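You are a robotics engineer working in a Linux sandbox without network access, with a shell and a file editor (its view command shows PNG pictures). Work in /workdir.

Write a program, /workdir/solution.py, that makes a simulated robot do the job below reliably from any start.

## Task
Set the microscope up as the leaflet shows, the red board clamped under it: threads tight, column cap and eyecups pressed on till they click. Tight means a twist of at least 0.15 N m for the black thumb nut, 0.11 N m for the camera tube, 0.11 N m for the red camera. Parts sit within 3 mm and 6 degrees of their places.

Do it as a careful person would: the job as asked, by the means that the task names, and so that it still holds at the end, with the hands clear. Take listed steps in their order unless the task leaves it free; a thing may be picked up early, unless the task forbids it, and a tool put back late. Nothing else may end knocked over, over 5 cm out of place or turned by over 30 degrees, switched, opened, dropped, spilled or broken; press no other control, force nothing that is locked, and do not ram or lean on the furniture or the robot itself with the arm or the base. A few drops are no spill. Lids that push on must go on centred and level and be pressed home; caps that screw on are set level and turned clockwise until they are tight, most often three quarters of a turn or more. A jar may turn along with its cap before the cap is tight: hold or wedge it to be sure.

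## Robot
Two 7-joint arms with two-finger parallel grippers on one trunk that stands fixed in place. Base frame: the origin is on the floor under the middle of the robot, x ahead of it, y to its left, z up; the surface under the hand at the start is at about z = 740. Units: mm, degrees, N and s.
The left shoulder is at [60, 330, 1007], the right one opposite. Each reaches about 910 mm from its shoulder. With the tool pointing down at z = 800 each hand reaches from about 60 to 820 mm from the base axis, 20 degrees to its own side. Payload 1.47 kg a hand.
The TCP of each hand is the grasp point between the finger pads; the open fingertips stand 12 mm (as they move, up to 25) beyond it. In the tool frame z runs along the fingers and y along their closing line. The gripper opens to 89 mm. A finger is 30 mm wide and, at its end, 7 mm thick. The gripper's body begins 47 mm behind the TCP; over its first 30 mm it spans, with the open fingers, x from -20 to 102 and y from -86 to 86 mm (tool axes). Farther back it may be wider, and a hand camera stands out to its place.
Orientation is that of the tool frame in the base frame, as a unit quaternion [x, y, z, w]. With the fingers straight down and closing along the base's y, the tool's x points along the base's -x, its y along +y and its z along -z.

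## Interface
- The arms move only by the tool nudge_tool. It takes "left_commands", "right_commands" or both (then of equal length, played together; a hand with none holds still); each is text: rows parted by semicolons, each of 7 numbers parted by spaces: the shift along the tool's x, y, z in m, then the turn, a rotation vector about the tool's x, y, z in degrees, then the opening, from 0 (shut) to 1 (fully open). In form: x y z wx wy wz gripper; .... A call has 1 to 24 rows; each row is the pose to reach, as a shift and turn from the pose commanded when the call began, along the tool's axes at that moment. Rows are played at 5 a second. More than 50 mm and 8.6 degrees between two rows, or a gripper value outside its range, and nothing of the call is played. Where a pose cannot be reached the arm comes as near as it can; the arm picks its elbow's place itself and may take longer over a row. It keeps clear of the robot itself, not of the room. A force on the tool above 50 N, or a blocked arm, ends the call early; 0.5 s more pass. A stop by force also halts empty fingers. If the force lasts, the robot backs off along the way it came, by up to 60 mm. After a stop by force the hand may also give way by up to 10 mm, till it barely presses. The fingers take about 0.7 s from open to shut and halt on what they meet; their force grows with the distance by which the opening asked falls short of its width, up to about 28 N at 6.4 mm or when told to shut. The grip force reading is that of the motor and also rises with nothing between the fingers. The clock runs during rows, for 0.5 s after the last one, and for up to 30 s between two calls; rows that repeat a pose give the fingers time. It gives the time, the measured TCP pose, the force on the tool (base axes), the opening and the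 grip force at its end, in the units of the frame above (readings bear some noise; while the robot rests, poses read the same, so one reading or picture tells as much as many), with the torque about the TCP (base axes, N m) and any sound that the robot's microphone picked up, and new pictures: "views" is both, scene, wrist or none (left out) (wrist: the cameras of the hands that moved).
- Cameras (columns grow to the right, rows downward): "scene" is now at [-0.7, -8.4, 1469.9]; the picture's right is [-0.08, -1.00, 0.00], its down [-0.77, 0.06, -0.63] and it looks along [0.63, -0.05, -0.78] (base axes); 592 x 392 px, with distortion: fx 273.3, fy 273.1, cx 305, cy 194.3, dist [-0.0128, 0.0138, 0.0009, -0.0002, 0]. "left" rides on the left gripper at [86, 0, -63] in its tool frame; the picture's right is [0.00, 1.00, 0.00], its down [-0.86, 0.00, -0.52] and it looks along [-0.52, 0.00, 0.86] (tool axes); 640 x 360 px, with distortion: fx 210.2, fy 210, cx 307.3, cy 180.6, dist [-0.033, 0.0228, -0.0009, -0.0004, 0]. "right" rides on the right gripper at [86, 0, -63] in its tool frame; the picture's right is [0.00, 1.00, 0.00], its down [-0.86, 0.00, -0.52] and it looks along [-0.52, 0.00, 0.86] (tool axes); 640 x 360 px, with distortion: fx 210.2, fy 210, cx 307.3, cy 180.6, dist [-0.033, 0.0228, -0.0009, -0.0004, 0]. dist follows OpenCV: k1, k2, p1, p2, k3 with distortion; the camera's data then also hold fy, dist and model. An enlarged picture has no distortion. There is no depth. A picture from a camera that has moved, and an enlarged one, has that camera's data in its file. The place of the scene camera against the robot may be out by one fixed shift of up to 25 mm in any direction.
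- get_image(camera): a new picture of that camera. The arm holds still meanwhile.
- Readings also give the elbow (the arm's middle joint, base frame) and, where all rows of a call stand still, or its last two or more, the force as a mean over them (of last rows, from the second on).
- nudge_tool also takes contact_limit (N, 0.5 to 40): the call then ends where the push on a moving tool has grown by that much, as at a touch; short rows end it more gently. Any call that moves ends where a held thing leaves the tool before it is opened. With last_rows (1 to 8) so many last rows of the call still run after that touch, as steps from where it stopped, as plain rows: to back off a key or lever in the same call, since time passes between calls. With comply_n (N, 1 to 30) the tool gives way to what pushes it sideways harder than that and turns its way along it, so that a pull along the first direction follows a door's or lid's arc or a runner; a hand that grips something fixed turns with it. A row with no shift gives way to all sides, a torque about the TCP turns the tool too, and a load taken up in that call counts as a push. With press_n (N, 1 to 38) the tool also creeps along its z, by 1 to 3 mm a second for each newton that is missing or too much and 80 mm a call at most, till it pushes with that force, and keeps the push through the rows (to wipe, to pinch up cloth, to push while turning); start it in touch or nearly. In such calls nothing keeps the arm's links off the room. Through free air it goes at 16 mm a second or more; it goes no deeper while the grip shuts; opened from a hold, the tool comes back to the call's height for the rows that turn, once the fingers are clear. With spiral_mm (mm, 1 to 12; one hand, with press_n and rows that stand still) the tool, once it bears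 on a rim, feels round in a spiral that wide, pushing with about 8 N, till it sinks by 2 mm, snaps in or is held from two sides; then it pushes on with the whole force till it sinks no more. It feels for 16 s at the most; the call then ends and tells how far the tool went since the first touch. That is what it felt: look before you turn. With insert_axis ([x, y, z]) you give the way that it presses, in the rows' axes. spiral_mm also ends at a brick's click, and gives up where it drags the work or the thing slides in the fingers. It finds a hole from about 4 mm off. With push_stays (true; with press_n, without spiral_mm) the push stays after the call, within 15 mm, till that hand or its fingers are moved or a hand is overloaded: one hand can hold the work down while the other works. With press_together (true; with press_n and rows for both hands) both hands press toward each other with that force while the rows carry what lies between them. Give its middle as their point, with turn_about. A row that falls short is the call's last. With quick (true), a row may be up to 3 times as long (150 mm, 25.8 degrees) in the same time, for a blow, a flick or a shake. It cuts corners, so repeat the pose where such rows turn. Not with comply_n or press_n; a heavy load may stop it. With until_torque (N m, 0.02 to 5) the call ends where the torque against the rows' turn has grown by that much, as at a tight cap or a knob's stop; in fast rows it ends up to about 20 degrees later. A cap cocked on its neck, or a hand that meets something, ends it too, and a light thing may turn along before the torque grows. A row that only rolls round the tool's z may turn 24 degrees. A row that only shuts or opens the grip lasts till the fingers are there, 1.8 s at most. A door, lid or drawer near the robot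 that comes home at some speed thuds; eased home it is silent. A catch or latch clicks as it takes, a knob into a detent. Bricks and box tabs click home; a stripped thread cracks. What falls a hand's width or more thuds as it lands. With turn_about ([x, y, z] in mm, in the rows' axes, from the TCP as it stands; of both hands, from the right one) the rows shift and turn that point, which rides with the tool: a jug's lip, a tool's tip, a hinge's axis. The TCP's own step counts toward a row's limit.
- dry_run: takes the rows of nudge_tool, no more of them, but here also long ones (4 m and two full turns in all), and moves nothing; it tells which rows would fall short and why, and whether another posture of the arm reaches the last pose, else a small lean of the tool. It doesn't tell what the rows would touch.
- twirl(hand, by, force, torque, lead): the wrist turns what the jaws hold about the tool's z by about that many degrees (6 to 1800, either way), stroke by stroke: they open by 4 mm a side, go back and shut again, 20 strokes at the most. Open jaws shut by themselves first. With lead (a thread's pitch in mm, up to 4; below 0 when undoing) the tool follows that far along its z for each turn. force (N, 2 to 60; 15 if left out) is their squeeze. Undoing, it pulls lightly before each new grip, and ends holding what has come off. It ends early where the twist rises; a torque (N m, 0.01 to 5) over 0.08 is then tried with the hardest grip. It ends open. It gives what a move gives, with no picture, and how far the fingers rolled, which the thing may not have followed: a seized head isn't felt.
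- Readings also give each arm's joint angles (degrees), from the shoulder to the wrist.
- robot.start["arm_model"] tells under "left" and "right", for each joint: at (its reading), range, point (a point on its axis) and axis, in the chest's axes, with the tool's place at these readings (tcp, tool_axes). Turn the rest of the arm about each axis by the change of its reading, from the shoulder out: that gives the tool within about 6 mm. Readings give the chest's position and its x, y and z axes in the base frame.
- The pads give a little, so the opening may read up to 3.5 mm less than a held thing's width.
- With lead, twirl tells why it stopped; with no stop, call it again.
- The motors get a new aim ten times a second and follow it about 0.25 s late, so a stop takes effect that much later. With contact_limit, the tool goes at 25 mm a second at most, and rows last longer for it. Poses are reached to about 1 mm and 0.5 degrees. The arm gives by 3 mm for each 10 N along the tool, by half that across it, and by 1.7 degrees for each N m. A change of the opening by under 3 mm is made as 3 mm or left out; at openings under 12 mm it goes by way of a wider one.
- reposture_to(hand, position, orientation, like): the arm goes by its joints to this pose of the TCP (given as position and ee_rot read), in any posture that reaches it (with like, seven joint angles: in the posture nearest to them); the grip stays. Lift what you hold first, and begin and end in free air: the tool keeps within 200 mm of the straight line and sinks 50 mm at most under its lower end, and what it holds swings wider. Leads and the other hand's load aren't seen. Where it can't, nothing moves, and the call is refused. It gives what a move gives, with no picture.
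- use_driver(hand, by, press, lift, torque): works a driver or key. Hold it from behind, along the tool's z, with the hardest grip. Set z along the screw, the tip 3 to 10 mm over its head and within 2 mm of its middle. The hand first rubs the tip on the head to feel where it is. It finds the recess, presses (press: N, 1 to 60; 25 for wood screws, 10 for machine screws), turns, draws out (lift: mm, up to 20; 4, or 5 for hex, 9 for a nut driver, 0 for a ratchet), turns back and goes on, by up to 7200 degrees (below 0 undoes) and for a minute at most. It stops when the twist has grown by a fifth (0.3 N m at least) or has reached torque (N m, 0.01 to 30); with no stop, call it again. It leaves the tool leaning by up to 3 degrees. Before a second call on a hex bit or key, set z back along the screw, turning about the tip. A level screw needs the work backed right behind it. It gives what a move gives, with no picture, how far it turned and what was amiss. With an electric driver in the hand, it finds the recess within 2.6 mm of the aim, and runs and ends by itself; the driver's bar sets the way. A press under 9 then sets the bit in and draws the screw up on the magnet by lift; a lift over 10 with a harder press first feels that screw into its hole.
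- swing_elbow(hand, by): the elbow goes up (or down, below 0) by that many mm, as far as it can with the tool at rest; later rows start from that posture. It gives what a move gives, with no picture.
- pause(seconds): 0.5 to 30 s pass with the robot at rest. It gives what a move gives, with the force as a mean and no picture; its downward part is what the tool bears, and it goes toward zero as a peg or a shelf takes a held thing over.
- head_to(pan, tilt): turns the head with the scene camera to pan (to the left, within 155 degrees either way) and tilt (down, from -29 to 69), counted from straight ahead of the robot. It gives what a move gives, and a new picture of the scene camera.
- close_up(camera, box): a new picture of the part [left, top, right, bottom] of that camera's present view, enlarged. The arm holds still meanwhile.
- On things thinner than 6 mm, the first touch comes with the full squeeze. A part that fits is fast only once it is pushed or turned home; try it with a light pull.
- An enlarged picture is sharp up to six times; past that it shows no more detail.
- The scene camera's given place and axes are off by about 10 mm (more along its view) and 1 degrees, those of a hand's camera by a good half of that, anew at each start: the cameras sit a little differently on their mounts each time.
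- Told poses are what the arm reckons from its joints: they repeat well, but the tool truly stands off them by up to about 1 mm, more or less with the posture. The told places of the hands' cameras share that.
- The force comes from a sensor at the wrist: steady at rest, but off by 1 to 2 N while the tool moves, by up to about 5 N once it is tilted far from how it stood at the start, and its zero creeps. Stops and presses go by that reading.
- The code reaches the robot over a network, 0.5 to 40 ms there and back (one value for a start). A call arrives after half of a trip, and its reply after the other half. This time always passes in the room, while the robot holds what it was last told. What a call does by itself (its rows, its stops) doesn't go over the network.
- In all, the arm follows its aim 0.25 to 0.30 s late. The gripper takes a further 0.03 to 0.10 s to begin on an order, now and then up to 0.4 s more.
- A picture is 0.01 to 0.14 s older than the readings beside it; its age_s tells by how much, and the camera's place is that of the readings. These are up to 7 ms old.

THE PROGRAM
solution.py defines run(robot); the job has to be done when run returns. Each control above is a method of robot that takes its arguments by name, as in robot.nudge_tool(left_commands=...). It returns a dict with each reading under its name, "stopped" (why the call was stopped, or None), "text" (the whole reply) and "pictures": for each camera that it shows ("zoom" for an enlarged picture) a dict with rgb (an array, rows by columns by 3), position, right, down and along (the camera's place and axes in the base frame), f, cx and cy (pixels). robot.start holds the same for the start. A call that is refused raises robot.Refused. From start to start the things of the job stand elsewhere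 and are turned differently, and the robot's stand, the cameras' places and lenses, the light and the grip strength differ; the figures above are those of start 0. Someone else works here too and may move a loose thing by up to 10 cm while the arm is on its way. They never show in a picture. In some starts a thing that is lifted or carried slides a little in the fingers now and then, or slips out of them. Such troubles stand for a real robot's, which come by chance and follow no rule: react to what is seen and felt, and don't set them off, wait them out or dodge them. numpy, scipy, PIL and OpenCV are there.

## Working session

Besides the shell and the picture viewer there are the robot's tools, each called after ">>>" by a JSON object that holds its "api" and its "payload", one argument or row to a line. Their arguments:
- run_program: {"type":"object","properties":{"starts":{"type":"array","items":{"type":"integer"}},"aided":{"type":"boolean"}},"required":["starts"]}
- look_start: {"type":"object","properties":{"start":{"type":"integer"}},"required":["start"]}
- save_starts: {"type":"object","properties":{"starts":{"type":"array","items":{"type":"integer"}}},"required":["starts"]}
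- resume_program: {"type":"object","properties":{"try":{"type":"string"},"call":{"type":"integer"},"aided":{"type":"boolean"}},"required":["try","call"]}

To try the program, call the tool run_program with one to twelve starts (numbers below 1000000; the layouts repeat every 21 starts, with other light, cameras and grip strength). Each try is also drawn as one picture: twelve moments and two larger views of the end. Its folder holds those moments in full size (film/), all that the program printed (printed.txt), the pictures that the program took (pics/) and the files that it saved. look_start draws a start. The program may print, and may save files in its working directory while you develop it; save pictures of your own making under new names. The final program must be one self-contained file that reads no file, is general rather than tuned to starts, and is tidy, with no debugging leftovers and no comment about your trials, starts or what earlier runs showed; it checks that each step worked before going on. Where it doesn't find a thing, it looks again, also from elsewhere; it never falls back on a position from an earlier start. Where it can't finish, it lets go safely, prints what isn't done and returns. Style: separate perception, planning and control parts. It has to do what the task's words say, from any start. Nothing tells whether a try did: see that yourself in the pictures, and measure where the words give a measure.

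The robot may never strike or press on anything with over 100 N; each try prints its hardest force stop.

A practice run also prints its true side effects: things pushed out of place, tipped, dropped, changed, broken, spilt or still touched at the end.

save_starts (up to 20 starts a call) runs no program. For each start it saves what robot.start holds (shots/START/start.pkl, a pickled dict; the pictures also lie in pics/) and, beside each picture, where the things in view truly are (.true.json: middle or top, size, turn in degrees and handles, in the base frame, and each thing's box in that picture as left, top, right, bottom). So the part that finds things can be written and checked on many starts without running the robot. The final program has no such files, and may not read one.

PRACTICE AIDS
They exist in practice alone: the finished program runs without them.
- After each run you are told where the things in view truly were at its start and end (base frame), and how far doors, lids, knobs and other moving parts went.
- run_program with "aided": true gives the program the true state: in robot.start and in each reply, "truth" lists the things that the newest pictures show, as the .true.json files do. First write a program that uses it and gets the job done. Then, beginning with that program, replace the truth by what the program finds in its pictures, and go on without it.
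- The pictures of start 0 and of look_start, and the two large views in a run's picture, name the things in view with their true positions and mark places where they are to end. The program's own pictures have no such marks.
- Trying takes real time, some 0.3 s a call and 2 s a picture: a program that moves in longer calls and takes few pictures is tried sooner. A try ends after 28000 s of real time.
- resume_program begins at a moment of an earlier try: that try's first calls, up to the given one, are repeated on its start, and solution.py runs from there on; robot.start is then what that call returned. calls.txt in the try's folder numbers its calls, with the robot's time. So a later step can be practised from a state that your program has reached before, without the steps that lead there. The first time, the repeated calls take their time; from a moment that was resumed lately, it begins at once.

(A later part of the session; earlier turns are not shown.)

```bash
cd /workdir/dev; cat ../src/50_plan.py | sed -n 431,820p
```

```text
    step: Step = None
    crowd: tuple = ()

    @property
    def stroke(self):
        return STROKE if self.step and self.step.twist else 0

    def sweeps(self, frames, tools, count):
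        """The tool's frames along the empty hand's way, and along the way that it goes with the thing."""
        shares = np.linspace(0, 1, count) ** 2
        strokes = [frames @ turn(Z, -self.stroke * share) @ inverse(frames) @ tools
                   for share in np.linspace(1, 0, count, endpoint=False) if self.stroke]
        return (np.array([tools @ shift(z=-self.standoff * share) for share in shares] + strokes),
                np.array([pose(self.way_out * share) @ tools for share in shares[::max(1, count // 6)]]
                         + [pose(self.way_out) @ tools]))


@dataclass(eq=False)
class Visit:
    """A hand's call at a station."""
    station: Station
    frame: np.ndarray
    tool: np.ndarray
    opening: float

    @property
    def rest(self):
        return self.station.fall @ self.frame

    @property
    def hover(self):
        return self.tool @ shift(z=-self.station.standoff)

    @property
    def lifted(self):
        return moved(self.tool, self.station.way_out)


@dataclass
class Leg:
    thing: Thing
    limb: Limb
    grasp: Grasp
    pick: Visit
    put: Visit

    @property
    def lean(self):
        return max(angle_between(visit.tool[:3, 2], -Z) for visit in (self.pick, self.put))

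    @property
    def in_place(self):
        """Whether the thing is on its thread already, and so is only turned on."""
        return self.pick.station.step is not None


def lying_station(thing):
    return Station([thing.frame @ spin for spin in thing.kind.turns], 40 * Z)


def seat_station(step, seat, crowd):
    spins = Kind('thread', None, Kind.ROUND).turns if step.twist else KINDS[step.kind].turns
    return Station([seat @ shift(z=step.drop) @ spin for spin in spins], seat[:3, 2] * (step.guided + 25),
                   standoff=60, gaps=(3.5,), fall=shift(z=-step.drop), step=step, crowd=crowd)


def spare_attitudes(thing):
    """Pairs of how the thing may be set down and how it then rests.

    Besides upright, what has fallen over may go as it lies, or halfway up; if it is squat, also on an edge.
    """
    def nearest(rest):
        return rest[:3, :3] @ max(kind.alike(thing.frame[2, :3]), key=lambda up: up @ rest[2, :3])

    def on_edge(rest, angle):
        tipped = turn(unit(np.cross(nearest(rest), Z)), angle) @ rest
        return moved(tipped, -carry(tipped, kind.shape.hull)[:, 2].min() * Z)

    kind, tilt = thing.kind, angle_between(thing.frame[:3, 2], Z)
    upright, *others = kind.rests
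    if tilt < 60:
        return [(upright, upright)]
    lying, *others = sorted(others, key=lambda rest: -nearest(rest)[2])
    halfway = sorted(others, key=lambda rest: -min(nearest(rest)[2], rest[2, 2]))[:2]
    halfway = [rest for rest in halfway if rest[2, 2] > lying[2, 2]]
    attitudes = [(rest, rest) for rest in (upright, lying, *halfway)]
    if kind.shape.bounds[1][2] < 17:
        attitudes[2:] = [(on_edge(rest, 15), rest) for rest in halfway]
        attitudes += [(on_edge(upright, 35), upright)] if tilt < 120 else []
    return attitudes


def spare_stations(thing, bodies, outline):
    """Free places on the table at which the thing can be put down to be taken anew."""
    kind, stations = thing.kind, []
    spots = np.array([shift(x, y, TABLE) for x, y in product(range(440, 761, 25), range(-500, 501, 25))])
    for attitude, rest in spare_attitudes(thing):
        upright = attitude[2, 2] > 0.99
        for yaw in range(0, 360 // kind.symmetry if abs(attitude[2, 2]) > 0.99 else 360, 30):
            places = spots @ turn(Z, yaw)
            balls = spread_balls(places @ rest, shape_balls(kind.shape, pose())[::3])
            room = np.minimum(clearance(balls, bodies, 70), inside(outline, balls).min(axis=1) + 5)
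            worth = 3 * excess(-room, -70, -14) + np.abs(spots[:, 1, 3]) / 600 + np.abs(spots[:, 0, 3] - 500) / 400
            for _ in range(8 if upright else 3):
                best = worth.argmin()
                if np.isfinite(worth[best]):
                    frame = places[best] @ attitude
                    stations.append(replace(lying_station(Thing(kind, frame)), fall=places[best] @ rest @ inverse(frame),
                                            cost=2.5 + worth[best] / 2 + (attitude is not rest)))
                worth[np.linalg.norm((spots - spots[best])[:, :3, 3], axis=1) < 110] = np.inf
    return stations


@lru_cache(maxsize=None)
def suits(kind, grasp, opening):
    """Whether the open hand gets to the grasp, and shuts, without meeting the thing elsewhere."""
    way = np.array([grasp.tool @ shift(z=-back) for back in range(0, 61, 6)])
    thing = [Body(kind.shape, pose())]
    return (clearance(spread_balls(way, hand_balls(opening)), thing, 5).min() > 2
            and clearance(spread_balls(way[:1], hand_balls(grasp.width)), thing, 5).min() > -1.2)


class RouteSearch:
    """Finds the legs by which the hands bring a thing from the first station to the second, by way of others."""

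    def __init__(self, thing, stations, holds, bodies):
        self.thing, self.kind, self.stations, self.holds, self.bodies = thing, thing.kind, stations, holds, bodies
        self.tools, self.fits = np.array([grasp.tool for _, grasp in holds]), {}
        self.hopes, self.visits = [self.screen(station) for station in stations], {}
        self.costs = np.array([hopes.min(axis=1) for hopes in self.hopes])

    def fitting(self, station):
        """The holds, and the numbers of the station's frames, with which the hand is over the table and clear of it."""
        uppers = np.array(station.frames)[:, 2]
        key = (uppers.round(3) + 0.0).tobytes(), bool(station.step)
        if key not in self.fits:
            rows = uppers @ self.tools
            clear = (rows[..., 2] < -0.3) & np.array([[grasp.firm or not station.step] for _, grasp in self.holds])
            for index in np.flatnonzero(clear.any(axis=1)):
                balls = outer_balls(self.holds[index][1].width)
                heights = rows[index, :, :3] @ balls[:, :3].T + rows[index, :, 3:] - balls[:, 3]
                clear[index] &= heights.min(axis=1) > TABLE + 1.2
            self.fits[key] = np.nonzero(clear)
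        return self.fits[key]

    def screen(self, station):
        """The hopeful cost of each hold at each of the station's frames, by reach and by height over the table."""
        hopes = np.full((len(self.holds), len(station.frames)), np.inf)
        holds, spins = self.fitting(station)
        for limb in {limb for limb, _ in self.holds}:
            own = np.array([self.holds[hold][0] is limb for hold in holds], bool)
            frames = np.array(station.frames)[spins[own]]
            ways = np.concatenate(station.sweeps(frames, frames @ self.tools[holds[own]], 2))
            costs = limb.strain(ways).max(axis=0) + np.where(np.ptp(limb.roll(ways)[1], axis=0) > 180, np.inf, 0)
            hopes[holds[own], spins[own]] = costs + [self.holds[hold][1].cost / 2 + station.cost + 0.01 for hold in holds[own]]
        return hopes

    def visit(self, station, limb, grasp, frame):
        """The visit with the opening that suits best, and what its closeness to other things costs."""
        tool = frame @ grasp.tool
        empty, laden = station.sweeps(frame, tool, 13)
        best, bodies = (np.inf, None), [*self.bodies, *station.crowd]
        for rank, slack in enumerate(station.gaps):
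            span = 2 * np.linalg.norm(self.kind.shape.hull[:, :2], axis=1).max() if station.stroke else grasp.width
            opening = round(min(span + 2 * slack, WIDEST), 1)
            least = np.inf if suits(self.kind, grasp, opening) else 0
            for frames, width in ((laden[:1], grasp.width), (empty, opening), (laden, grasp.width)):
                if least > 0.7:
                    balls = limb.balls(frames, hand_balls(width))
                    least = min(least, clearance(balls, bodies, 12).min(), 12 * (headroom(balls).min() > 1))
            cost = rank + 4 * excess(-least, -12, -0.7) ** 2
            if cost < best[0]:
                best = (cost, Visit(station, frame, tool, opening))
            if cost < 1:
                break
        return best

    def confirm(self, place, hold):
        """Replaces the hopeful cost of a hold at a station by the true one; gives the visit if that is no worse."""
        station, hopes, hope = self.stations[place], self.hopes[place][hold], self.costs[place, hold]
        while np.isfinite(hopes.min()) and (place, hold, hopes.argmin()) not in self.visits:
            spin = hopes.argmin()
            cost, self.visits[place, hold, spin] = self.visit(station, *self.holds[hold], station.frames[spin])
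            hopes[spin] += cost
        self.costs[place, hold] = hopes.min()
        return self.visits.get((place, hold, hopes.argmin())) if hopes.min() <= hope < np.inf else None

    def cheapest(self, fewest):
        """The cost of the route that seems cheapest, and its legs as rows of place, hold and next place."""
        best, routes, found = np.r_[0, np.full(len(self.stations) - 1, np.inf)], [[]] * len(self.stations), (np.inf, [])
        for count in range(1, 5):
            places = np.flatnonzero(best < found[0])
            if not len(places):
                break
            offers = best[places, None] + self.costs[places]
            arrivals = offers.min(axis=0) + self.costs
            holds, best = arrivals.argmin(axis=1), arrivals.min(axis=1)
            origins = places[offers[:, holds].argmin(axis=0)]
            routes = [routes[origin] + [(origin, hold, end)] for end, (origin, hold) in enumerate(zip(origins, holds))]
            if count >= fewest and best[1] < found[0]:
                found = (best[1], routes[1])
            best[:2] = np.inf
        return found

    def shun(self, place, limb, tool):
        """Makes those of an arm's holds dearer that bring its tool to the station much as in this frame."""
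        rows = [row for row, hold in enumerate(self.holds) if hold[0] is limb]
        for spin, frame in enumerate(self.stations[place].frames):
            self.hopes[place][rows, spin] += 3 * resemble(self.tools[rows], inverse(frame) @ tool)
        self.costs[place] = self.hopes[place].min(axis=1)

    def route(self, fewest, passable):
        """The cost and the first leg of the cheapest route whose legs are all passable."""
        verdicts = {}
        while list(verdicts.values()).count(False) < 25 and (found := self.cheapest(fewest))[1]:
            cost, links = found
            calls = sorted((place, hold) for origin, hold, end in links for place in (origin, end))
            if not all(self.confirm(place, hold) for place, hold in calls):
                continue
            legs = [Leg(self.thing, *self.holds[hold], self.confirm(origin, hold), self.confirm(end, hold))
                    for origin, hold, end in links]
            for leg, (origin, hold, end) in sorted(zip(legs, links), key=lambda item: -item[0].lean):
                if (leg.pick, leg.put) not in verdicts:
                    verdicts[leg.pick, leg.put] = passable(leg)
                if not verdicts[leg.pick, leg.put]:
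                    self.hopes[origin][hold] = np.inf
                    self.shun(origin, leg.limb, leg.pick.tool)
                    self.shun(end, leg.limb, leg.put.tool)
                    break
            else:
                return cost, legs[0]
        return np.inf, None


# =====================================================================================
# Planning: what to do next
# =====================================================================================

SURVEY_LANES = {'left': (510, 300, 90), 'right': (-560, -340, -120)}
SURVEY_PATTERNS = ((0, 0, 0), (-40, 70, -22), (30, -40, 14))


class Planner:
    EASY = 10

    def __init__(self, limbs, scene):
        self.limbs, self.scene = limbs, scene

    def dare(self):
        for limb in self.limbs:
            limb.margin = limb.NARROW_MARGIN

    def start_afresh(self):
        for limb in self.limbs:
            limb.shunned, limb.margin = [], limb.WIDE_MARGIN

    def survey_frames(self, limb, pattern):
        """The tool's frames for pictures of its half of the table, moved outward where the microscope stands."""
        ahead, aside, yaw = SURVEY_PATTERNS[pattern % len(SURVEY_PATTERNS)] * np.array([1, limb.side, limb.side])
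        lanes = SURVEY_LANES[limb.name]
        for x, y, pitch in [(516, y, 0) for y in lanes] + [(685, y, 11) for y in lanes[::-1]]:
            attitude = turn(Z, yaw) @ turn(Y, -pitch) @ DOWN
            frames = np.array([shift(x + ahead, y + aside + limb.side * out, 1050) @ attitude
                               for out in (*range(0, 201, 25), -50, -100)])
            room = clearance(limb.balls(frames, hand_balls(WIDEST, 12)), self.scene.things, 40)
            yield from frames[np.isfinite(limb.strain(frames)) & (room > 30)][:1]

    def open_steps(self):
        return [step for step in STEPS if step.name not in self.scene.placed]

    def things_for(self, step):
        """The things that may serve for a step, the one on its own side first."""
        things = self.scene.loose(KINDS[step.kind])
        return sorted(things, key=lambda thing: thing.centre[1], reverse=not step.name.startswith('right'))

    def goal_of(self, step):
        seats, crowd = {name: thing.frame for name, thing in self.scene.placed.items()}, []
        for earlier in self.open_steps():
            seats[earlier.name] = seats[earlier.parent] @ earlier.seat
            if earlier is step:
                return seat_station(step, seats[step.name], tuple(crowd))
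            crowd.append(Body(KINDS[earlier.kind].shape, seats[earlier.name]))

    def is_guided(self, thing, step, threaded=False):
        """Whether the thing stands on the guide, or on the thread, of a step that is due."""
        if step is not self.open_steps()[0] or threaded and not step.twist:
            return False
        off = inverse(self.scene.placed[step.parent].frame @ step.seat) @ thing.frame
        return np.hypot(*off[:2, 3]) < 4 and -6 < off[2, 3] < step.guided and angle_between(off[:3, 2], Z) < 10

    def passable(self, leg, bodies):
        """Whether there are ways to the thing, on with it and home again, and whether the arm copes with them."""
        limb, pick, put, shape = leg.limb, leg.pick, leg.put, leg.thing.shape
        laden = np.vstack([hand_balls(leg.grasp.width, 12), shape_balls(shape, inverse(leg.grasp.tool))])
        stroke = put.frame @ turn(Z, -put.station.stroke) @ leg.grasp.tool
        parts = ((limb.home, pick.hover, hand_balls(WIDEST, 12), [Body(shape, pick.frame)], [pick.tool]),
                 (pick.lifted, put.lifted, laden, [], [put.tool, stroke, put.tool]),
                 (put.hover, limb.home, hand_balls(put.opening, 12), [Body(shape, put.frame)], []))
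        states = []
        for start, end, balls, more, then in parts:
            way = find_way(limb, start, end, balls, [*bodies, *more], balls is laden)
            if way is None:
                return False
            states += [*way, *map(limb.state, then)]
        return limb.copes(limb.along(states, 40, 7), bodies)

    def route(self, thing, stations, bodies, fewest=1):
        """The cost and the first leg of the best route of a thing from where it lies to the first station."""
        source, goal = lying_station(thing), stations[0]
        if self.is_guided(thing, goal.step, True):
            source = replace(goal, frames=[level_with(frame, thing.frame) for frame in goal.frames], standoff=100)
            stations = [source]
        elif np.linalg.norm(thing.frame[:3, 3] - goal.frames[0][:3, 3]) < 15:
            source = replace(source, way_out=goal.way_out, standoff=100)
        holds = [(limb, grasp) for limb in self.limbs for grasp in grasps_of(thing.kind)]
        return RouteSearch(thing, [source, *stations], holds, bodies).route(fewest, lambda leg: self.passable(leg, bodies))

    def first_leg(self, thing, step, bodies):
        """How to move the thing next: to its seat or, if that is hard or not yet due, to a better place."""
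        goal, due = self.goal_of(step), step is self.open_steps()[0]
        routes = [self.route(thing, [goal], bodies) if due else (np.inf, None)]
        if routes[0][0] > self.EASY:
            spares = spare_stations(thing, [*self.scene.things, *goal.crowd], self.scene.outline)
            routes.append(self.route(thing, [goal, *(replace(spare, crowd=goal.crowd) for spare in spares)], bodies, 2))
        return min(routes, key=lambda route: route[0])[1]

    def next_leg(self, step):
        """The next leg toward a step: of a thing of its kind or, where that is hemmed in, of a neighbour."""
        things = self.things_for(step)
        for thing in things:
            if leg := self.first_leg(thing, step, self.scene.others(thing)):
                return leg
        for thing in things:
            later = [(other, later) for later in self.open_steps()[1:] for other in self.things_for(later)[:1]]
            for other, its_step in sorted(later, key=lambda item: item[0].distance([thing.centre])[0])[:3]:
                if self.first_leg(thing, step, self.scene.others(thing, other)):
                    return self.first_leg(other, its_step, self.scene.others(other))

    def is_urgent(self, step):
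        """Whether the thing for a later step should be moved now, as the microscope will be in the way by then."""
        steps, goal = self.open_steps(), self.goal_of(step)
        gone = [thing for earlier in steps[:steps.index(step)] for thing in self.things_for(earlier)[:1]]
        for thing in self.things_for(step)[:1]:
            bodies = self.scene.others(thing, *gone)
            cost = self.route(thing, [goal], [*bodies, *goal.crowd])[0]
            return cost > self.EASY and (np.isinf(cost) or cost > self.route(thing, [goal], bodies)[0] + 1)
        return False

    def early_leg(self, step):
        for thing in self.things_for(step)[:1]:
            return self.first_leg(thing, step, self.scene.others(thing))

    def viewpoint(self, thing, limbs, shunned=None):
        """An arm, and a free frame of its tool from which the thing is in open view, and not as from the shunned eye."""
        frames = np.array([pose(thing.centre) @ turn(Z, yaw) @ turn(Y, 180 - lean) @ shift(z=-thing.shape.radius - 85)
                           for yaw in range(0, 360, 20) for lean in range(-30, 61, 15)])
        eyes, others, offers = (frames @ HAND_CAMERA)[:, :3, 3], self.scene.others(thing), []
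        points = carry(thing.frame, probe_of(thing.shape, 50).points[:3].T)
        for limb in limbs:
            room = clearance(limb.balls(frames, hand_balls(WIDEST, 12)), self.scene.things, 30)
            costs = limb.strain(frames) + 2 * excess(-room, -30, -10)
            if shunned is not None:
                costs += 6 * unit(eyes - thing.centre) @ unit(shunned - thing.centre)
            for index in np.argsort(costs)[:min(12, np.isfinite(costs).sum())]:
                hidden = np.any([other.hides(points, eyes[index]) for other in others], axis=0).mean()
                offers.append((costs[index] + 8 * hidden, limb, frames[index]))
        for _, limb, frame in sorted(offers, key=lambda offer: offer[0]):
            way = find_way(limb, limb.home, frame, hand_balls(WIDEST, 12), self.scene.things)
            if way and limb.copes(limb.along(way, 40, 7), self.scene.things):
                return limb, frame
        return None, None

    def rechecked(self, leg, visit):
        """The visit anew for the leg's grasp and the visit's frame, if it is still in reach and free."""
        station = replace(visit.station, frames=[visit.frame])
        search = RouteSearch(leg.thing, [station], [(leg.limb, leg.grasp)], self.scene.others(leg.thing))
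        return search.confirm(0, 0) or search.confirm(0, 0)

    def pressing_frame(self, limb, thing, opening, near):
        """The tool's frame that sets the lowest edges of its fingertips on the middle of the thing's top."""
        top = thing.frame @ shift(z=thing.shape.hull[:, 2].max() + 3.9)
        poses = list(product(range(0, 360, 15), range(-40, 41, 10)))
        frames = np.array([top @ turn(Z, spin) @ turn(Y, 180 + lean) @ shift(12 * np.sign(lean), 0, 3.9 - fingertip(opening))
                           for spin, lean in poses])
        ways = np.array([pose(thing.frame[:3, 2] * height) @ frames for height in (-4, 12, 30)])
        costs = limb.strain(ways).max(axis=0) + np.abs(poses)[:, 1] / 8 + np.abs(limb.roll(frames)[1] - limb.roll(near)[1]) / 200
        for way in ways:
            room = clearance(limb.balls(way, hand_balls(opening)), self.scene.others(thing), 12)
            costs += 2 * excess(-room, -12, -0.7) ** 2
        return frames[costs.argmin()] if np.isfinite(costs.min()) else None
```

```bash
cd /workdir; for s in 6 7 10 11; do echo "### $s"; grep -n -B4 "did not get there" runs/025_start$s/log.txt | grep -v '^[0-9]*- *File\|^[0-9]*-    \|Traceback' | cut -c1-330 | head -24; done
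```

```text
### 6
664-  #717 t1374 nudge l6 p(685.0 509.6 1049.8) F(0.1 0.2 -0.1) T(0.02 0.05 0.00) w88.3 g0  
665-  #719 t1377 nudge l11 p(299.6 478.9 1059.5) F(0.2 0.4 0.3) T(-0.01 0.06 0.01) w88.3 g0  
666-  #720 t1378 repos l1 p(299.5 480.1 1059.8) F(0.3 0.6 0.3) T(-0.04 0.08 0.02) w88.3 g0  
667-  #721 t1380 nudge r9 p(470.3 -542.3 1050.3) F(0.0 0.4 -0.1) T(-0.06 0.02 0.01) w88.7 g0  right hand out of reach, approached as far as the arm can: row 8 (row 8: joint 1, 6 at its end (1 is at the shoulder); short by 23.0 mm and 6.0 degrees)
668: !! TROUBLE the arm did not get there
669-  #723 t1382 nudge r6 p(515.8 -341.1 1051.6) F(0.0 -0.3 0.2) T(0.03 0.02 0.01) w88.7 g0  
670-  #725 t1384 nudge r6 p(515.1 -133.7 1049.0) F(0.1 0.4 -0.3) T(-0.06 0.02 0.00) w88.7 g0  right hand out of reach, approached as far as the arm can: row 6 (row 6: joint 3, 5, 6 at its end (1 is at the shoulder); short by 13.0 mm and 2.0 degrees)
671-  #727 t1385 nudge r5 p(518.0 -133.5 1047.8) F(0.1 0.5 -0.3) T(-0.09 0.03 -0.01) w88.7 g0  right hand out of reach, approached as far as the arm can: row 1 (row 1: joint 3, 5, 6 at its end (1 is at the shoulder); short by 31.0 mm and 2.0 degrees)
672: !! TROUBLE the arm did not get there
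673-  #729 t1386 nudge r7 p(539.9 -163.7 1047.3) F(-0.3 0.6 -0.2) T(-0.08 -0.02 -0.01) w88.7 g0  right hand out of reach, approached as far as the arm can: row 2 (row 2: joint 3, 5, 6 at its end (1 is at the shoulder); short by 39.0 mm and 1.0 degrees)
674: !! TROUBLE the arm did not get there
675-  #731 t1388 nudge r11 p(578.3 -272.0 1046.9) F(-0.1 0.4 -0.3) T(-0.06 0.00 0.00) w88.7 g0  right hand out of reach, approached as far as the arm can: row 4 (row 4: joint 3, 5, 6 at its end (1 is at the shoulder); short by 39.0 mm and 1.0 degrees)
676: !! TROUBLE the arm did not get there
--
679- stand True base (602.7 -39.6 739.7 0.0 -0.0 0.1) q(0.60) shot 328
680- survey 54s True 24 leaflet(932 -284 870) t0; tray(496 -338 750) t0; rest(647 349 748) t0; nest(545 186 749) t0; board(527 -242 755) t0; sleeve(706 124 795) t0; nut(524 -467 752) t0; camera(775 -540 762) t0; holder(646 -261 758) t0; clamp(534 -387 757) t0; tube(791 -314 754) t90; zoom(460 64 794) t0; eyecup(743 -388 747) t0;
681- mounts ['(7.61 1.53 9.52 0.02 0.16 -0.62)', '(-1.86 -3.15 1.07 -0.38 0.41 0.12)']
682-  #735 t1407 nudge r23 p(526.3 -592.4 939.0) F(0.0 0.0 -0.5) T(0.00 0.01 0.00) w88.7 g0  right hand out of reach, approached as far as the arm can: row 14 (row 14: joint 1, 6 at its end (1 is at the shoulder); short by 15.0 mm and 4.0 degrees)
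683: !! TROUBLE the arm did not get there
### 7
487-  #531 t1027 nudge l6 p(715.2 468.8 1049.3) F(1.2 -0.4 -0.2) T(0.09 0.16 0.01) w88.4 g0  
488-  #533 t1030 nudge l11 p(300.3 479.6 1059.5) F(0.7 -0.7 -0.5) T(0.14 0.11 -0.02) w88.4 g0  
489-  #534 t1031 repos l1 p(299.8 480.1 1059.7) F(1.1 -0.8 -0.2) T(0.14 0.15 0.00) w88.4 g0  
490-  #535 t1034 nudge r7 p(497.2 -512.1 1049.6) F(0.4 0.1 0.0) T(-0.02 0.07 -0.03) w88.4 g0  right hand out of reach, approached as far as the arm can: row 6 (row 6: joint 1, 6 at its end (1 is at the shoulder); short by 14.0 mm and 2.0 degrees)
491: !! TROUBLE the arm did not get there
492-  #537 t1035 nudge r6 p(546.7 -299.9 1050.3) F(0.1 0.4 0.1) T(-0.05 0.02 -0.02) w88.4 g0  
493-  #539 t1037 nudge r6 p(544.3 -227.1 1048.8) F(0.4 0.2 0.5) T(-0.02 0.06 -0.02) w88.4 g0  right hand out of reach, approached as far as the arm can: row 3 (row 3: joint 3, 5, 6 at its end (1 is at the shoulder); short by 37.0 mm and 2.0 degrees)
494: !! TROUBLE the arm did not get there
495-  #541 t1038 nudge r5 p(546.6 -225.2 1048.0) F(0.3 0.4 -0.1) T(-0.05 0.04 -0.02) w88.4 g0  right hand out of reach, approached as far as the arm can: row 1 (row 1: joint 3, 5, 6 at its end (1 is at the shoulder); short by 37.0 mm and 2.0 degrees)
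496: !! TROUBLE the arm did not get there
497-  #543 t1038 nudge r5 p(550.1 -227.2 1047.3) F(0.4 0.2 0.3) T(-0.02 0.05 -0.03) w88.4 g0  right hand out of reach, approached as far as the arm can: row 1 (row 1: joint 3, 5, 6 at its end (1 is at the shoulder); short by 33.0 mm and 2.0 degrees)
498: !! TROUBLE the arm did not get there
499-  #545 t1040 nudge r9 p(560.5 -249.3 1045.6) F(0.4 0.3 0.2) T(-0.04 0.07 -0.02) w88.4 g0  right hand out of reach, approached as far as the arm can: row 1 (row 1: joint 3, 5, 6 at its end (1 is at the shoulder); short by 13.0 mm and 0.0 degrees)
500: !! TROUBLE the arm did not get there
--
503- stand True base (602.9 -40.8 739.9 -0.0 -0.0 0.1) q(0.57) shot 279
504- survey 21s False 24 leaflet(951 -334 870) t0; tray(509 -350 749) t0; rest(666 350 749) t0; nest(527 179 753) t0; board(546 -256 755) t0; nut(521 -582 747) t0; lamp(798 -71 786) t0; camera(452 -560 762) t0; clamp(545 -336 757) t0; clamp(545 -403 758) t4; lamp(709 -424 786) t0; holder(838 35 758) t0; sleeve(708 125 795) t0; h
505- mounts ['(-5.51 7.30 14.81 0.03 0.13 -0.23)', '(-0.35 -2.00 -5.55 -0.49 0.21 -0.26)']
506-  #549 t1059 nudge r17 p(668.9 -325.5 890.0) F(0.2 0.1 0.3) T(-0.01 0.03 -0.03) w88.4 g0  right hand out of reach, approached as far as the arm can: row 14 (row 14: the arm is stretched; short by 23.0 mm and 4.0 degrees)
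507: !! TROUBLE the arm did not get there
### 10
161-  #185 t351 nudge l6 p(685.2 510.1 1050.0) F(-0.3 -0.1 0.1) T(0.01 -0.03 0.00) w88.5 g0  
162-  #187 t354 nudge l11 p(299.6 480.6 1061.8) F(-0.3 -0.1 0.3) T(0.01 -0.03 0.00) w88.5 g0  
163-  #188 t355 repos l1 p(300.6 479.7 1060.5) F(-0.2 0.0 0.2) T(0.00 -0.02 0.00) w88.5 g0  
164-  #189 t357 nudge r9 p(470.3 -542.7 1050.9) F(0.3 0.4 0.4) T(-0.06 0.05 0.00) w88.9 g0  right hand out of reach, approached as far as the arm can: row 8 (row 8: joint 1, 6 at its end (1 is at the shoulder); short by 23.0 mm and 6.0 degrees)
165: !! TROUBLE the arm did not get there
166-  #191 t359 nudge r6 p(515.4 -339.6 1050.1) F(0.2 0.1 0.1) T(-0.04 0.04 0.01) w88.9 g0  
167-  #193 t361 nudge r6 p(514.1 -133.4 1050.7) F(0.0 0.0 0.0) T(0.00 0.02 0.01) w88.9 g0  right hand out of reach, approached as far as the arm can: row 6 (row 6: joint 3, 5, 6 at its end (1 is at the shoulder); short by 13.0 mm and 0.0 degrees)
168-  #195 t362 nudge r5 p(516.1 -132.7 1049.9) F(-0.1 0.1 0.0) T(-0.02 0.00 0.01) w88.9 g0  right hand out of reach, approached as far as the arm can: row 1 (row 1: joint 3, 5, 6 at its end (1 is at the shoulder); short by 32.0 mm and 2.0 degrees)
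169: !! TROUBLE the arm did not get there
170-  #197 t363 nudge r7 p(545.2 -170.8 1048.0) F(-0.1 0.5 0.3) T(-0.09 0.00 0.02) w88.9 g0  right hand out of reach, approached as far as the arm can: row 2 (row 2: joint 3, 5, 6 at its end (1 is at the shoulder); short by 29.0 mm and 2.0 degrees)
171: !! TROUBLE the arm did not get there
172-  #199 t364 nudge r11 p(578.0 -267.5 1048.1) F(0.4 0.3 0.3) T(-0.08 0.07 0.02) w88.9 g0  right hand out of reach, approached as far as the arm can: row 3 (row 3: joint 3, 5, 6 at its end (1 is at the shoulder); short by 10.0 mm and 0.0 degrees)
173: !! TROUBLE the arm did not get there
--
250- !! TROUBLE dropped on purpose
251-  #274 t545 nudge r1 p(660.3 -389.8 891.0) F(-0.1 0.7 -0.4) T(-0.09 0.04 -0.03) w88.9 g0  
252-  #275 t548 nudge r5 p(618.3 -389.3 919.5) F(-0.2 1.1 -0.2) T(-0.12 0.06 -0.07) w88.9 g0 {'contact_limit': 15} 
253-  #276 t550 nudge r9 p(584.4 -397.6 935.6) F(-0.2 0.9 -0.3) T(-0.12 0.04 -0.05) w88.9 g0  right hand out of reach, approached as far as the arm can: row 2 (row 2: joint 2, 7 at its end (1 is at the shoulder); short by 41.0 mm and 6.0 degrees)
254: !! TROUBLE the arm did not get there
255-  #277 t552 nudge r4 p(584.3 -398.4 976.5) F(-0.2 0.7 -0.2) T(-0.09 0.05 -0.02) w88.9 g0 {'contact_limit': 15} 
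256-  #278 t553 nudge r8 p(550.3 -406.6 986.4) F(0.0 0.9 -0.2) T(-0.12 0.07 -0.03) w88.9 g0  right hand out of reach, approached as far as the arm can: row 2 (row 2: joint 2, 7 at its end (1 is at the shoulder); short by 40.0 mm and 6.0 degrees)
257: !! TROUBLE the arm did not get there
258-  #279 t555 nudge r5 p(550.1 -407.4 1026.7) F(0.1 0.9 -0.2) T(-0.11 0.07 -0.04) w88.9 g0 {'contact_limit': 15} 
259-  #280 t556 nudge r7 p(524.9 -414.2 1032.1) F(0.0 0.9 0.2) T(-0.12 0.11 -0.03) w88.9 g0  right hand out of reach, approached as far as the arm can: row 1 (row 1: joint 2, 7 at its end (1 is at the shoulder); short by 11.0 mm and 2.0 degrees)
### 11
80-  #96 t204 nudge r9 p(436.7 -20.5 807.1) F(-0.6 0.3 -0.3) T(-0.05 -0.10 -0.01) w24.0 g28 {'contact_limit': 18} 
81-  #97 t206 nudge r5 p(471.0 -164.7 833.0) F(-0.3 0.8 -0.2) T(-0.12 -0.04 -0.04) w24.0 g28  
82-  #98 t208 nudge r5 p(505.7 -306.6 859.7) F(0.1 0.0 0.7) T(-0.01 0.08 0.00) w24.0 g28  
83-  #99 t209 nudge r5 p(510.1 -324.2 862.0) F(0.0 0.2 0.2) T(-0.04 0.02 -0.03) w24.0 g28  right hand out of reach, approached as far as the arm can: row 1 (row 1: joint 1, 5 at its end (1 is at the shoulder); short by 13.0 mm and 2.0 degrees)
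84: !! TROUBLE the arm did not get there
--
443-  #473 t917 nudge l14 p(301.2 479.5 1060.1) F(-0.1 0.2 -0.4) T(-0.03 -0.02 0.00) w88.8 g0  
444-  #474 t918 repos l1 p(301.2 479.4 1060.1) F(-0.1 0.4 -0.9) T(-0.07 -0.01 -0.02) w88.8 g0  
445-  #475 t923 nudge r24 p(405.9 -585.1 1053.6) F(-0.4 1.5 -0.1) T(-0.22 -0.07 0.01) w88.8 g0  
446-  #476 t924 nudge r16 p(415.8 -595.3 1052.3) F(-0.7 1.0 0.1) T(-0.14 -0.10 0.00) w88.8 g0  right hand out of reach, approached as far as the arm can: row 3 (row 3: joint 6, 7 at its end (1 is at the shoulder); short by 4.0 mm and 4.0 degrees)
447: !! TROUBLE the arm did not get there
448-  #478 t930 nudge r24 p(452.6 -450.6 1051.4) F(-0.7 0.8 -0.3) T(-0.11 -0.10 0.00) w88.8 g0  
449-  #479 t933 nudge r15 p(475.9 -359.9 1050.3) F(-0.6 0.9 -0.2) T(-0.14 -0.09 0.01) w88.8 g0  
450-  #481 t935 nudge r5 p(475.7 -190.4 1049.9) F(-0.6 1.0 -0.1) T(-0.16 -0.09 0.01) w88.8 g0  
451-  #483 t936 nudge r5 p(566.9 -190.6 1050.3) F(-0.1 0.9 -0.4) T(-0.14 -0.03 -0.02) w88.8 g0  right hand out of reach, approached as far as the arm can: row 3 (row 3: joint 5, 6 at its end (1 is at the shoulder); short by 11.0 mm and 0.0 degrees)
452: !! TROUBLE the arm did not get there
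453-  #485 t938 nudge r5 p(585.8 -236.5 1049.0) F(-0.5 1.1 0.1) T(-0.16 -0.06 -0.02) w88.8 g0  right hand out of reach, approached as far as the arm can: row 2 (row 2: joint 5, 6 at its end (1 is at the shoulder); short by 25.0 mm and 0.0 degrees)
454: !! TROUBLE the arm did not get there
--
458- survey 17s False 24 leaflet(941 -237 870) t0; tray(516 -240 749) t0; rest(724 450 750) t0; nest(547 293 752) t0; board(551 -144 755) t0; sleeve(890 216 795) t0; nut(437 -21 746) t0; nut(434 -237 747) t0; clamp(551 -291 757) t0; zoom(495 443 794) t0; lamp(838 35 786) t0; eyecup(645 -256 747) t0; lamp(602 -433 786) t0; holder
459- mounts ['(0.44 4.21 1.14 0.32 0.14 -0.34)', '(3.59 2.05 0.98 -0.01 0.20 0.88)']
460-  #489 t959 nudge r24 p(556.7 -421.8 864.2) F(-0.8 0.9 0.0) T(-0.14 -0.12 0.01) w88.8 g0  
461-  #490 t960 nudge r2 p(559.8 -420.6 859.8) F(-0.7 1.4 -0.7) T(-0.21 -0.11 0.00) w88.8 g0  right hand out of reach, approached as far as the arm can: row 1 (row 1: joint 6, 7 at its end (1 is at the shoulder); short by 9.0 mm and 4.0 degrees)
462: !! TROUBLE the arm did not get there
```

```bash
cd /workdir; cat dev/harness.py | head -90; for s in 6 7 10 11; do echo "### $s"; grep -n "repos r\|REFUS\|efused" runs/025_start$s/log.txt | cut -c1-260 | tail -12; done
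```

```text
# ---------------- development harness (not part of the final program) ----------------
import pickle as _pk, base64 as _b64, time as _tm, traceback as _tb, zlib as _z
np.set_printoptions(precision=1, suppress=True, linewidth=200)
class _Dev:
    limit = 6600; n = 0; replies = []; states = {}; shots = []; f = None; t0 = _tm.time(); job = None; npic = 0; quiet = False; hush = False
def say(*a):
    if _Dev.f: _print(*a, file=_Dev.f, flush=True)
def _v(a, k=1): return '(' + ' '.join('%.*f' % (k, x) for x in a) + ')'
class _Rec:
    def __init__(s, robot): s.robot = robot; s.start = robot.start; s.Refused = robot.Refused
    def __getattr__(s, name):
        def call(**k):
            _Dev.n += 1
            try: r = getattr(s.robot, name)(**k)
            except s.Refused as e:
                _Dev.replies.append((name, k, str(e))); say('  #%d REFUSED' % _Dev.n, name, e); raise
            q = dict(r); q['pictures'] = {c: {a: b for a, b in p.items() if a != 'rgb'} for c, p in r.get('pictures', {}).items()}
            _Dev.replies.append((name, k, q))
            if name == 'close_up':
                _Dev.npic += 1; r['pictures']['zoom']['index'] = _Dev.npic - 1
            h = k.get('hand') or ('left' if 'left_commands' in k else 'right' if 'right_commands' in k else None)
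            if h and h + '_position' in r and not _Dev.hush:
                extra = [l for l in r['text'].split('\n') if l and not l.startswith(('left_', 'right_', 'time', 'chest', 'head pan')) and 'joints allow' not in l and ('hardest press' not in l or l != getattr(_Dev, 'hard', '') and not setattr(_Dev, 'hard', l))]
                opts = {a: b for a, b in k.items() if not a.endswith('commands') and a not in ('hand', 'position', 'orientation', 'like', 'insert_axis')}
                say('  #%d t%.0f %s %s%s p%s F%s T%s w%.1f g%.0f %s %s' % (_Dev.n, r['time'], name[:5], h[0], k.get(h + '_commands', '').count(';') + 1, _v(r[h + '_position']), _v(r[h + '_wrist_force']), _v(r[h + '_ft_torque'], 2), r[h + '_grip_width'], r[h + '_grip_force'], opts or '', ' | '.join(extra).replace('the force on the tool changed by as much as was asked; the commanded pose now lies on the row\'s line, as far along as the tool got', 'TOUCH')[:400]))
            return r
        return call
def _state(job):
    sc = job.scene
    return dict(n=_Dev.n, npic=_Dev.npic, things=[(t.kind.name, t.frame.tolist()) for t in sc.things], placed={k: sc.things.index(t) for k, t in sc.placed.items()}, outline=sc.outline.tolist(),
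                hands=[dict(mount=h.camera.mount.tolist(), colour=h.camera.table_colour.tolist(), aim=h.aim.tolist(), opening=h.opening, offset=h.camera.offset.tolist(), focal=h.camera.focal, middle=h.camera.middle.tolist()) for h in job.hands.values()], surveys=job.surveys)
def _restore(job, st):
    sc = job.scene; sc.things = [Thing(KINDS[n], np.array(f)) for n, f in st['things']]; sc.placed = {k: sc.things[i] for k, i in st['placed'].items()}; sc.outline = np.array(st['outline'])
    for h, d in zip(job.hands.values(), st['hands']):
        h.camera.mount[:] = d['mount']; h.camera.table_colour = np.array(d['colour']); h.aim = np.array(d['aim']); h.opening = d['opening']; h.camera.offset = np.array(d['offset']); h.camera.focal = d['focal']; h.camera.middle = np.array(d['middle'])
    _Dev.n = st['n']; job.surveys = st.get('surveys', 1)
_vinit = View.__init__
def _vi(s, picture, *a):
    _vinit(s, picture, *a); s.index = picture.get('index'); s.meta = ({**{k: v for k, v in picture.items() if k != 'rgb'}, 'position': s.told[:3, 3]}, a[1])
View.__init__ = _vi
_fit = fit_edges
def fit_edges(*a, **k):
    _Dev.q = _fit(*a, **k); _Dev.qs.append(_Dev.q); return _Dev.q
_Dev.qs = []
def _shot(tag, views, things, prior=None):
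    for v in views: _Dev.shots.append(dict(tag=tag, n=_Dev.n, index=v.index, meta=v.meta, mount=v.mount.copy(), colour=v.camera.table_colour, prior=prior, things=[(t.kind.name, t.frame.copy()) for t in things], others=[(t.kind.name, t.frame.copy()) for t in _Dev.job.scene.others(*things)]))
def _wrap(cls, name):
    def deco(f):
        if not hasattr(cls, name): return
        old = getattr(cls, name)
        def new(*a, **k):
            _Dev.qs = []; return f(old, *a, **k)
        setattr(cls, name, new)
    return deco
def _qs(): return 'q' + _v(_Dev.qs[-9:], 2)
@_wrap(Scene, 'refit')
def _(old, s, thing, views):
    f = thing.frame.copy(); r = old(s, thing, views); _shot('lie ' + thing.kind.name, views[-1:], [thing], (f, len(views)))
    say(' refit', thing.kind.name, r, _v(thing.centre), 'tilt %.1f' % angle_between(thing.frame[:3, 2], Z), 'd', _v(thing.centre - carry(f, thing.shape.centre)), 'a%.1f' % thing.kind.apart(f, thing.frame)[1], _qs(), 'shot', len(_Dev.shots) - 1); return r
@_wrap(Scene, 'refit_held')
def _(old, s, thing, view):
    f = thing.frame.copy(); r = old(s, thing, view); _shot('held ' + thing.kind.name, [view], [thing], f)
    say(' held', r, _v(twist_of(inverse(view.tool) @ thing.frame @ inverse(f) @ view.tool)), _qs(), 'shot', len(_Dev.shots) - 1); return r
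@_wrap(Scene, 'refit_stand')
def _(old, s, views):
    r = old(s, views); _shot('stand', views, list(s.placed.values()))
    say(' stand', r, 'base', _v(twist_of(s.placed['base'].frame)), _qs(), 'shot', len(_Dev.shots) - 1); return r
@_wrap(Scene, 'refit_placed')
def _(old, s, things, views, play):
    thing = things[0]; f = thing.frame.copy(); r = old(s, things, views, play); _shot('placed', views[-1:] if play[0] > 2 else views[:1], things, f)
    say(' placed', thing.kind.name, _v(twist_of(inverse(f) @ thing.frame)), _qs(), 'shot', len(_Dev.shots) - 1); return r
_ti = Trouble.__init__
def _tinit(s, *a): _ti(s, *a); say(' !! TROUBLE', *a); 0
Trouble.__init__ = _tinit
_print = print
def print(*a): _print(_Dev.n, *a)
_Dev.step = ''
@_wrap(Scene, 'find_loose')
def _(old, s, kinds, views):
    t = _tm.time(); r = old(s, kinds, views); _shot('survey', views, s.things)
    say(' survey %.0fs' % (_tm.time() - t), r, len(s.things), '; '.join('%s%s t%.0f' % (t.kind.name, _v(t.centre, 0), angle_between(t.frame[:3, 2], Z)) for t in s.things if t not in s.placed.values()), 'shot', len(_Dev.shots) - 1)
    say(' mounts', [_v(twist_of(h.camera.mount), 2) for h in _Dev.job.hands.values()]); return r
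def _desc(l):
    def v(x):
        s = l.limb.state(x.tool); return '(%d,%d,%d l%d r%d o%d)' % (*x.frame[:3, 3], np.hypot(*s[3:5]), l.limb.roll(x.tool)[1], x.opening)
    return '%s w%d g%d/%.1f %s>%s' % (l.limb.name, l.grasp.width, angle_between(l.grasp.tool[:3, 2], -Z), l.grasp.cost, v(l.pick), v(l.put))
@_wrap(Planner, 'first_leg')
def _(old, s, thing, *a, **k):
### 6
630:  #685 t1320 repos r1 p(300.2 -479.0 1059.8) F(0.1 0.4 0.1) T(-0.07 0.03 0.00) w88.3 g0  
658:  #706 REFUSED reposture_to it found no way there; nothing moved
678:  #734 REFUSED reposture_to it found no way there; nothing moved
687:  #739 t1418 repos r1 p(299.8 -479.5 1060.3) F(0.2 0.3 -0.2) T(-0.04 0.03 0.00) w88.7 g0  
707:  #769 t1483 repos r1 p(300.1 -480.1 1060.7) F(-0.1 0.3 -0.5) T(-0.04 0.00 -0.01) w88.7 g0  
716:  #775 t1504 repos r1 p(300.6 -479.8 1060.3) F(-0.1 0.2 -0.4) T(-0.03 -0.02 0.00) w88.7 g0  
726:  #782 t1517 repos r1 p(300.0 -480.1 1060.4) F(-0.4 0.3 -0.3) T(-0.05 -0.05 0.00) w88.7 g0  
742:  #810 t1546 repos r1 p(299.9 -480.1 1059.9) F(0.1 0.3 -0.3) T(-0.05 0.04 0.00) w88.7 g0  
749:  #814 t1559 repos r1 p(300.2 -480.1 1060.4) F(0.1 0.3 0.0) T(-0.04 0.03 -0.01) w88.7 g0  
788:  #861 t1626 repos r1 p(300.2 -480.2 1060.1) F(0.1 0.4 -0.2) T(-0.05 0.04 -0.01) w88.7 g0  
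813:  #892 t1708 repos r1 p(299.5 -479.5 1059.7) F(0.1 0.8 -0.5) T(-0.11 0.03 -0.01) w88.7 g0  
838:  #925 t1770 repos r1 p(300.1 -479.7 1060.2) F(-0.1 0.7 -0.1) T(-0.10 -0.01 -0.01) w88.7 g0  
### 7
534:  #585 t1119 repos r1 p(300.2 -480.3 1060.3) F(0.6 0.2 0.3) T(-0.03 0.08 -0.03) w88.4 g0  
540:  #591 t1132 repos r1 p(300.2 -480.1 1059.3) F(0.4 0.4 0.2) T(-0.05 0.05 -0.03) w88.4 g0  
562:  #609 t1168 repos r1 p(300.2 -479.9 1060.2) F(0.7 0.1 0.2) T(-0.02 0.10 -0.02) w88.8 g0  
582:  #639 t1232 repos r1 p(300.4 -480.6 1060.4) F(0.0 0.5 0.3) T(-0.07 -0.01 -0.02) w88.8 g0  
589:  #643 t1250 repos r1 p(300.2 -479.7 1060.4) F(0.4 0.4 0.2) T(-0.07 0.05 -0.01) w88.8 g0  
593:  #647 t1263 repos r1 p(299.5 -480.4 1060.6) F(0.2 0.5 0.2) T(-0.08 0.02 -0.01) w88.8 g0  
630:  #692 t1324 repos r1 p(299.9 -480.5 1060.5) F(0.4 0.2 -0.1) T(-0.04 0.05 0.00) w88.8 g0  
651:  #721 t1369 repos r1 p(300.2 -480.5 1060.0) F(0.3 0.4 -0.3) T(-0.05 0.03 0.00) w88.8 g0  
676:  #752 t1465 repos r1 p(300.7 -480.3 1060.3) F(0.5 0.2 -0.3) T(-0.02 0.05 0.00) w88.8 g0  
700:  #769 t1514 repos r1 p(299.9 -480.1 1059.7) F(0.0 0.4 -0.3) T(-0.06 -0.02 -0.01) w88.8 g0  
716:  #797 t1548 repos r1 p(300.2 -479.7 1060.4) F(0.0 0.3 -0.3) T(-0.05 -0.01 0.00) w88.8 g0  
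723:  #801 t1572 repos r1 p(300.0 -479.9 1060.3) F(0.2 0.1 -0.4) T(-0.02 0.01 0.00) w88.8 g0  
### 10
467:  #518 t1017 repos r1 p(300.2 -480.3 1060.1) F(0.0 0.6 0.0) T(-0.11 0.04 0.01) w88.9 g0  
492:  #549 t1102 repos r1 p(300.3 -480.2 1059.6) F(0.2 0.6 0.2) T(-0.09 0.05 0.00) w88.9 g0  
519:  #569 t1151 repos r1 p(299.6 -480.1 1060.5) F(0.5 0.5 0.2) T(-0.07 0.12 0.01) w88.9 g0  
535:  #597 t1186 repos r1 p(299.9 -480.2 1060.2) F(0.0 0.4 0.1) T(-0.06 0.05 0.01) w88.9 g0  
542:  #601 t1221 repos r1 p(299.5 -480.6 1060.4) F(0.0 0.2 0.2) T(-0.05 0.04 0.00) w88.9 g0  
546:  #605 t1232 repos r1 p(299.7 -479.9 1060.1) F(-0.2 0.6 0.5) T(-0.09 0.02 0.01) w88.5 g0  
568:  #634 t1276 repos r1 p(300.8 -480.8 1060.0) F(-0.2 0.5 0.1) T(-0.07 0.01 0.01) w88.9 g0  
577:  #640 t1311 repos r1 p(299.8 -480.4 1060.1) F(-0.3 0.3 0.3) T(-0.06 0.00 0.01) w88.9 g0  
603:  #671 t1384 repos r1 p(300.0 -480.4 1059.4) F(0.1 0.1 0.3) T(-0.03 0.05 0.01) w88.5 g0  
651:  #720 t1480 repos r1 p(300.6 -480.1 1060.4) F(-0.2 0.3 0.5) T(-0.05 0.01 0.02) w88.9 g0  
672:  #749 t1530 repos r1 p(300.2 -479.9 1060.4) F(0.0 0.6 0.5) T(-0.10 0.04 0.02) w88.9 g0  
697:  #780 t1621 repos r1 p(300.5 -480.2 1060.0) F(-0.3 0.6 0.5) T(-0.08 -0.01 0.01) w88.9 g0  
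### 11
578:  #609 REFUSED reposture_to it found no way there; nothing moved
599:  #637 REFUSED reposture_to it found no way there; nothing moved
608:  #642 REFUSED reposture_to it found no way there; nothing moved
629:  #670 REFUSED reposture_to it found no way there; nothing moved
638:  #675 REFUSED reposture_to it found no way there; nothing moved
646:  #680 REFUSED reposture_to it found no way there; nothing moved
668:  #709 REFUSED reposture_to it found no way there; nothing moved
677:  #714 REFUSED reposture_to it found no way there; nothing moved
698:  #742 REFUSED reposture_to it found no way there; nothing moved
707:  #747 REFUSED reposture_to it found no way there; nothing moved
728:  #775 REFUSED reposture_to it found no way there; nothing moved
737:  #780 REFUSED reposture_to it found no way there; nothing moved
```

```bash
cd /workdir/dev; cat sh.py | head -40; sed -n 90,140p harness.py | cut -c1-260; ls ../runs/025_start11 | head
```

```text
"""sh.py RUN shot... [raw] [gN] : overlays of logged fits"""
from lib import *
from PIL import Image
def rundir(r): return sorted(glob.glob('/workdir/runs/%s*'%r))[0]
def rec(r): return pickle.load(open(rundir(r)+'/rec.pkl','rb'))
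def zooms(r): return sorted(glob.glob(rundir(r)+'/pics/*_zoom.png'),key=lambda f:int(f.split('/')[-1].split('_')[0]))
def view_of_shot(r,R,s):
    Zs=zooms(r); n=sum(x[0]=='close_up' for x in R['replies'])
    p=dict(s['meta'][0]); p['rgb']=np.array(Image.open(Zs[len(Zs)-n+s['index']]).convert('RGB'))
    c=Camera(p,pose()); c.offset=np.zeros(3); c.mount[:]=s['mount']; return View(p,c,s['meta'][1])
if __name__=='__main__':
    r=sys.argv[1]; R=rec(r); ims=[]; g=1.3
    if 'rp' in sys.argv: R['shots']=pickle.load(open('/tmp/shots.pkl','rb'))
    for a in sys.argv[2:]:
        if a[0]=='g': g=float(a[1:])
    for a in sys.argv[2:]:
        if not a[0].isdigit(): continue
        s=R['shots'][int(a.rstrip('r'))]; v=view_of_shot(r,R,s); T=[Thing(KINDS[n],f) for n,f in s['things']]; O=[Thing(KINDS[n],f) for n,f in s['others']]
        im=overlay(v,[] if a[-1]=='r' else T,others=O,gain=g); cv2.putText(im,'%s %s #%d'%(a,s['tag'],s['n']),(4,14),0,.5,(255,255,0),1); ims.append(im)
    mont(ims,min(len(ims),3 if len(ims)!=4 else 2))
def _(old, s, thing, *a, **k):
    t = _tm.time(); r = old(s, thing, *a, **k); say(' plan %.1fs' % (_tm.time() - t), thing.kind.name, r and _desc(r)); return r
_lower = lower
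def lower(*a):
    r = _lower(*a); say(' lower left %.1f' % r); return r
_insert = insert
def insert(hand, target, axis, *a):
    r = _insert(hand, target, axis, *a); say(' insert', r, _v(hand.frame[:3, 3] - target[:3, 3])); return r
@_wrap(Screwing, 'run')
def _(old, s, *a):
    _Dev.hush = True; s.log = []; n = _Dev.n; z = s.start.copy()
    r = None
    try: r = old(s, *a); return r
    finally:
        _Dev.hush = False; say(' screw', r and round(r, 3), 'idle', _v(np.mean(s.idles[-5:] or [[0]], axis=0), 2), 'calls %d-%d' % (n, _Dev.n), 'strokes', len(s.log), 'angle %.0f' % s.angle, 'went', _v(carry(inverse(z), s.start[:3, 3])), 'twists', ' '.join('%.
@_wrap(Screwing, 'regrip')
def _(old, s):
    s.log.append(_v(s.hand.force - s.free, 0)); return old(s)
@_wrap(Job, 'check')
def _(old, s, hand, thing, step):
    def rel(): seat = s.seat_of(step); return _v(twist_of(inverse(seat) @ thing.kind.nearest(thing.frame, seat)))
    felt = rel()
    try: return old(s, hand, thing, step)
    finally: say(' check', 'felt', felt, 'seen', rel(), 'at', _v(thing.centre))
@_wrap(Job, 'do')
def _(old, s, step):
    if step.name in s.scene.placed: return True
    _Dev.step = step.name; _Dev.states.setdefault(step.name + '2' * (step.name in _Dev.states), _state(s)); say('== %s  call %d  real %.0fs' % (step.name, _Dev.n, _tm.time() - _Dev.t0))
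    if step.name == UNTIL: raise SystemExit
    try: return old(s, step)
    finally: _truth(s)
def _truth(job):
    robot = job.hands['left'].robot
    if 'truth' not in robot.start: return
    T = robot.get_image(camera='scene')['truth']; T = T['things'] if isinstance(T, dict) else T; b = job.scene.placed['base'].frame
    say(' TRUTH', '; '.join('%s %g,%g,%g y%g t%g' % (t['name'].split()[-1], *t['centre'], t.get('yaw', 0), t.get('tilt', 0)) for t in T if abs(t['centre'][0] - b[0, 3] - 20) < 115 and abs(t['centre'][1] - b[1, 3]) < 115))
@_wrap(Job, '__init__')
def _(old, s, robot):
    old(s, robot); _Dev.job = s
@_wrap(Job, 'first_survey')
def _(old, s):
    return _restore(s, STATE) if STATE else old(s)
_run = run
def run(robot):
    if not _Dev.f: _Dev.f = open('log.txt', 'w')
    import faulthandler, signal
    faulthandler.dump_traceback_later(_Dev.limit + 300, exit=True, file=_Dev.f)
    def _late(*a): say('WATCHDOG', ''.join(_tb.format_stack()[-8:])); raise SystemExit
    with suppress(Exception): signal.signal(signal.SIGALRM, _late); signal.alarm(_Dev.limit)
    rec = _Rec(robot); start = dict(robot.start)
    if STATE: start['pictures'] = {n: dict(f=210, cx=320, cy=180, position=np.zeros(3)) for n in ('left', 'right')}; rec.start = start
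calls.txt
film
film.png
log.txt
pics
printed.txt
rec.pkl
solution.py
```

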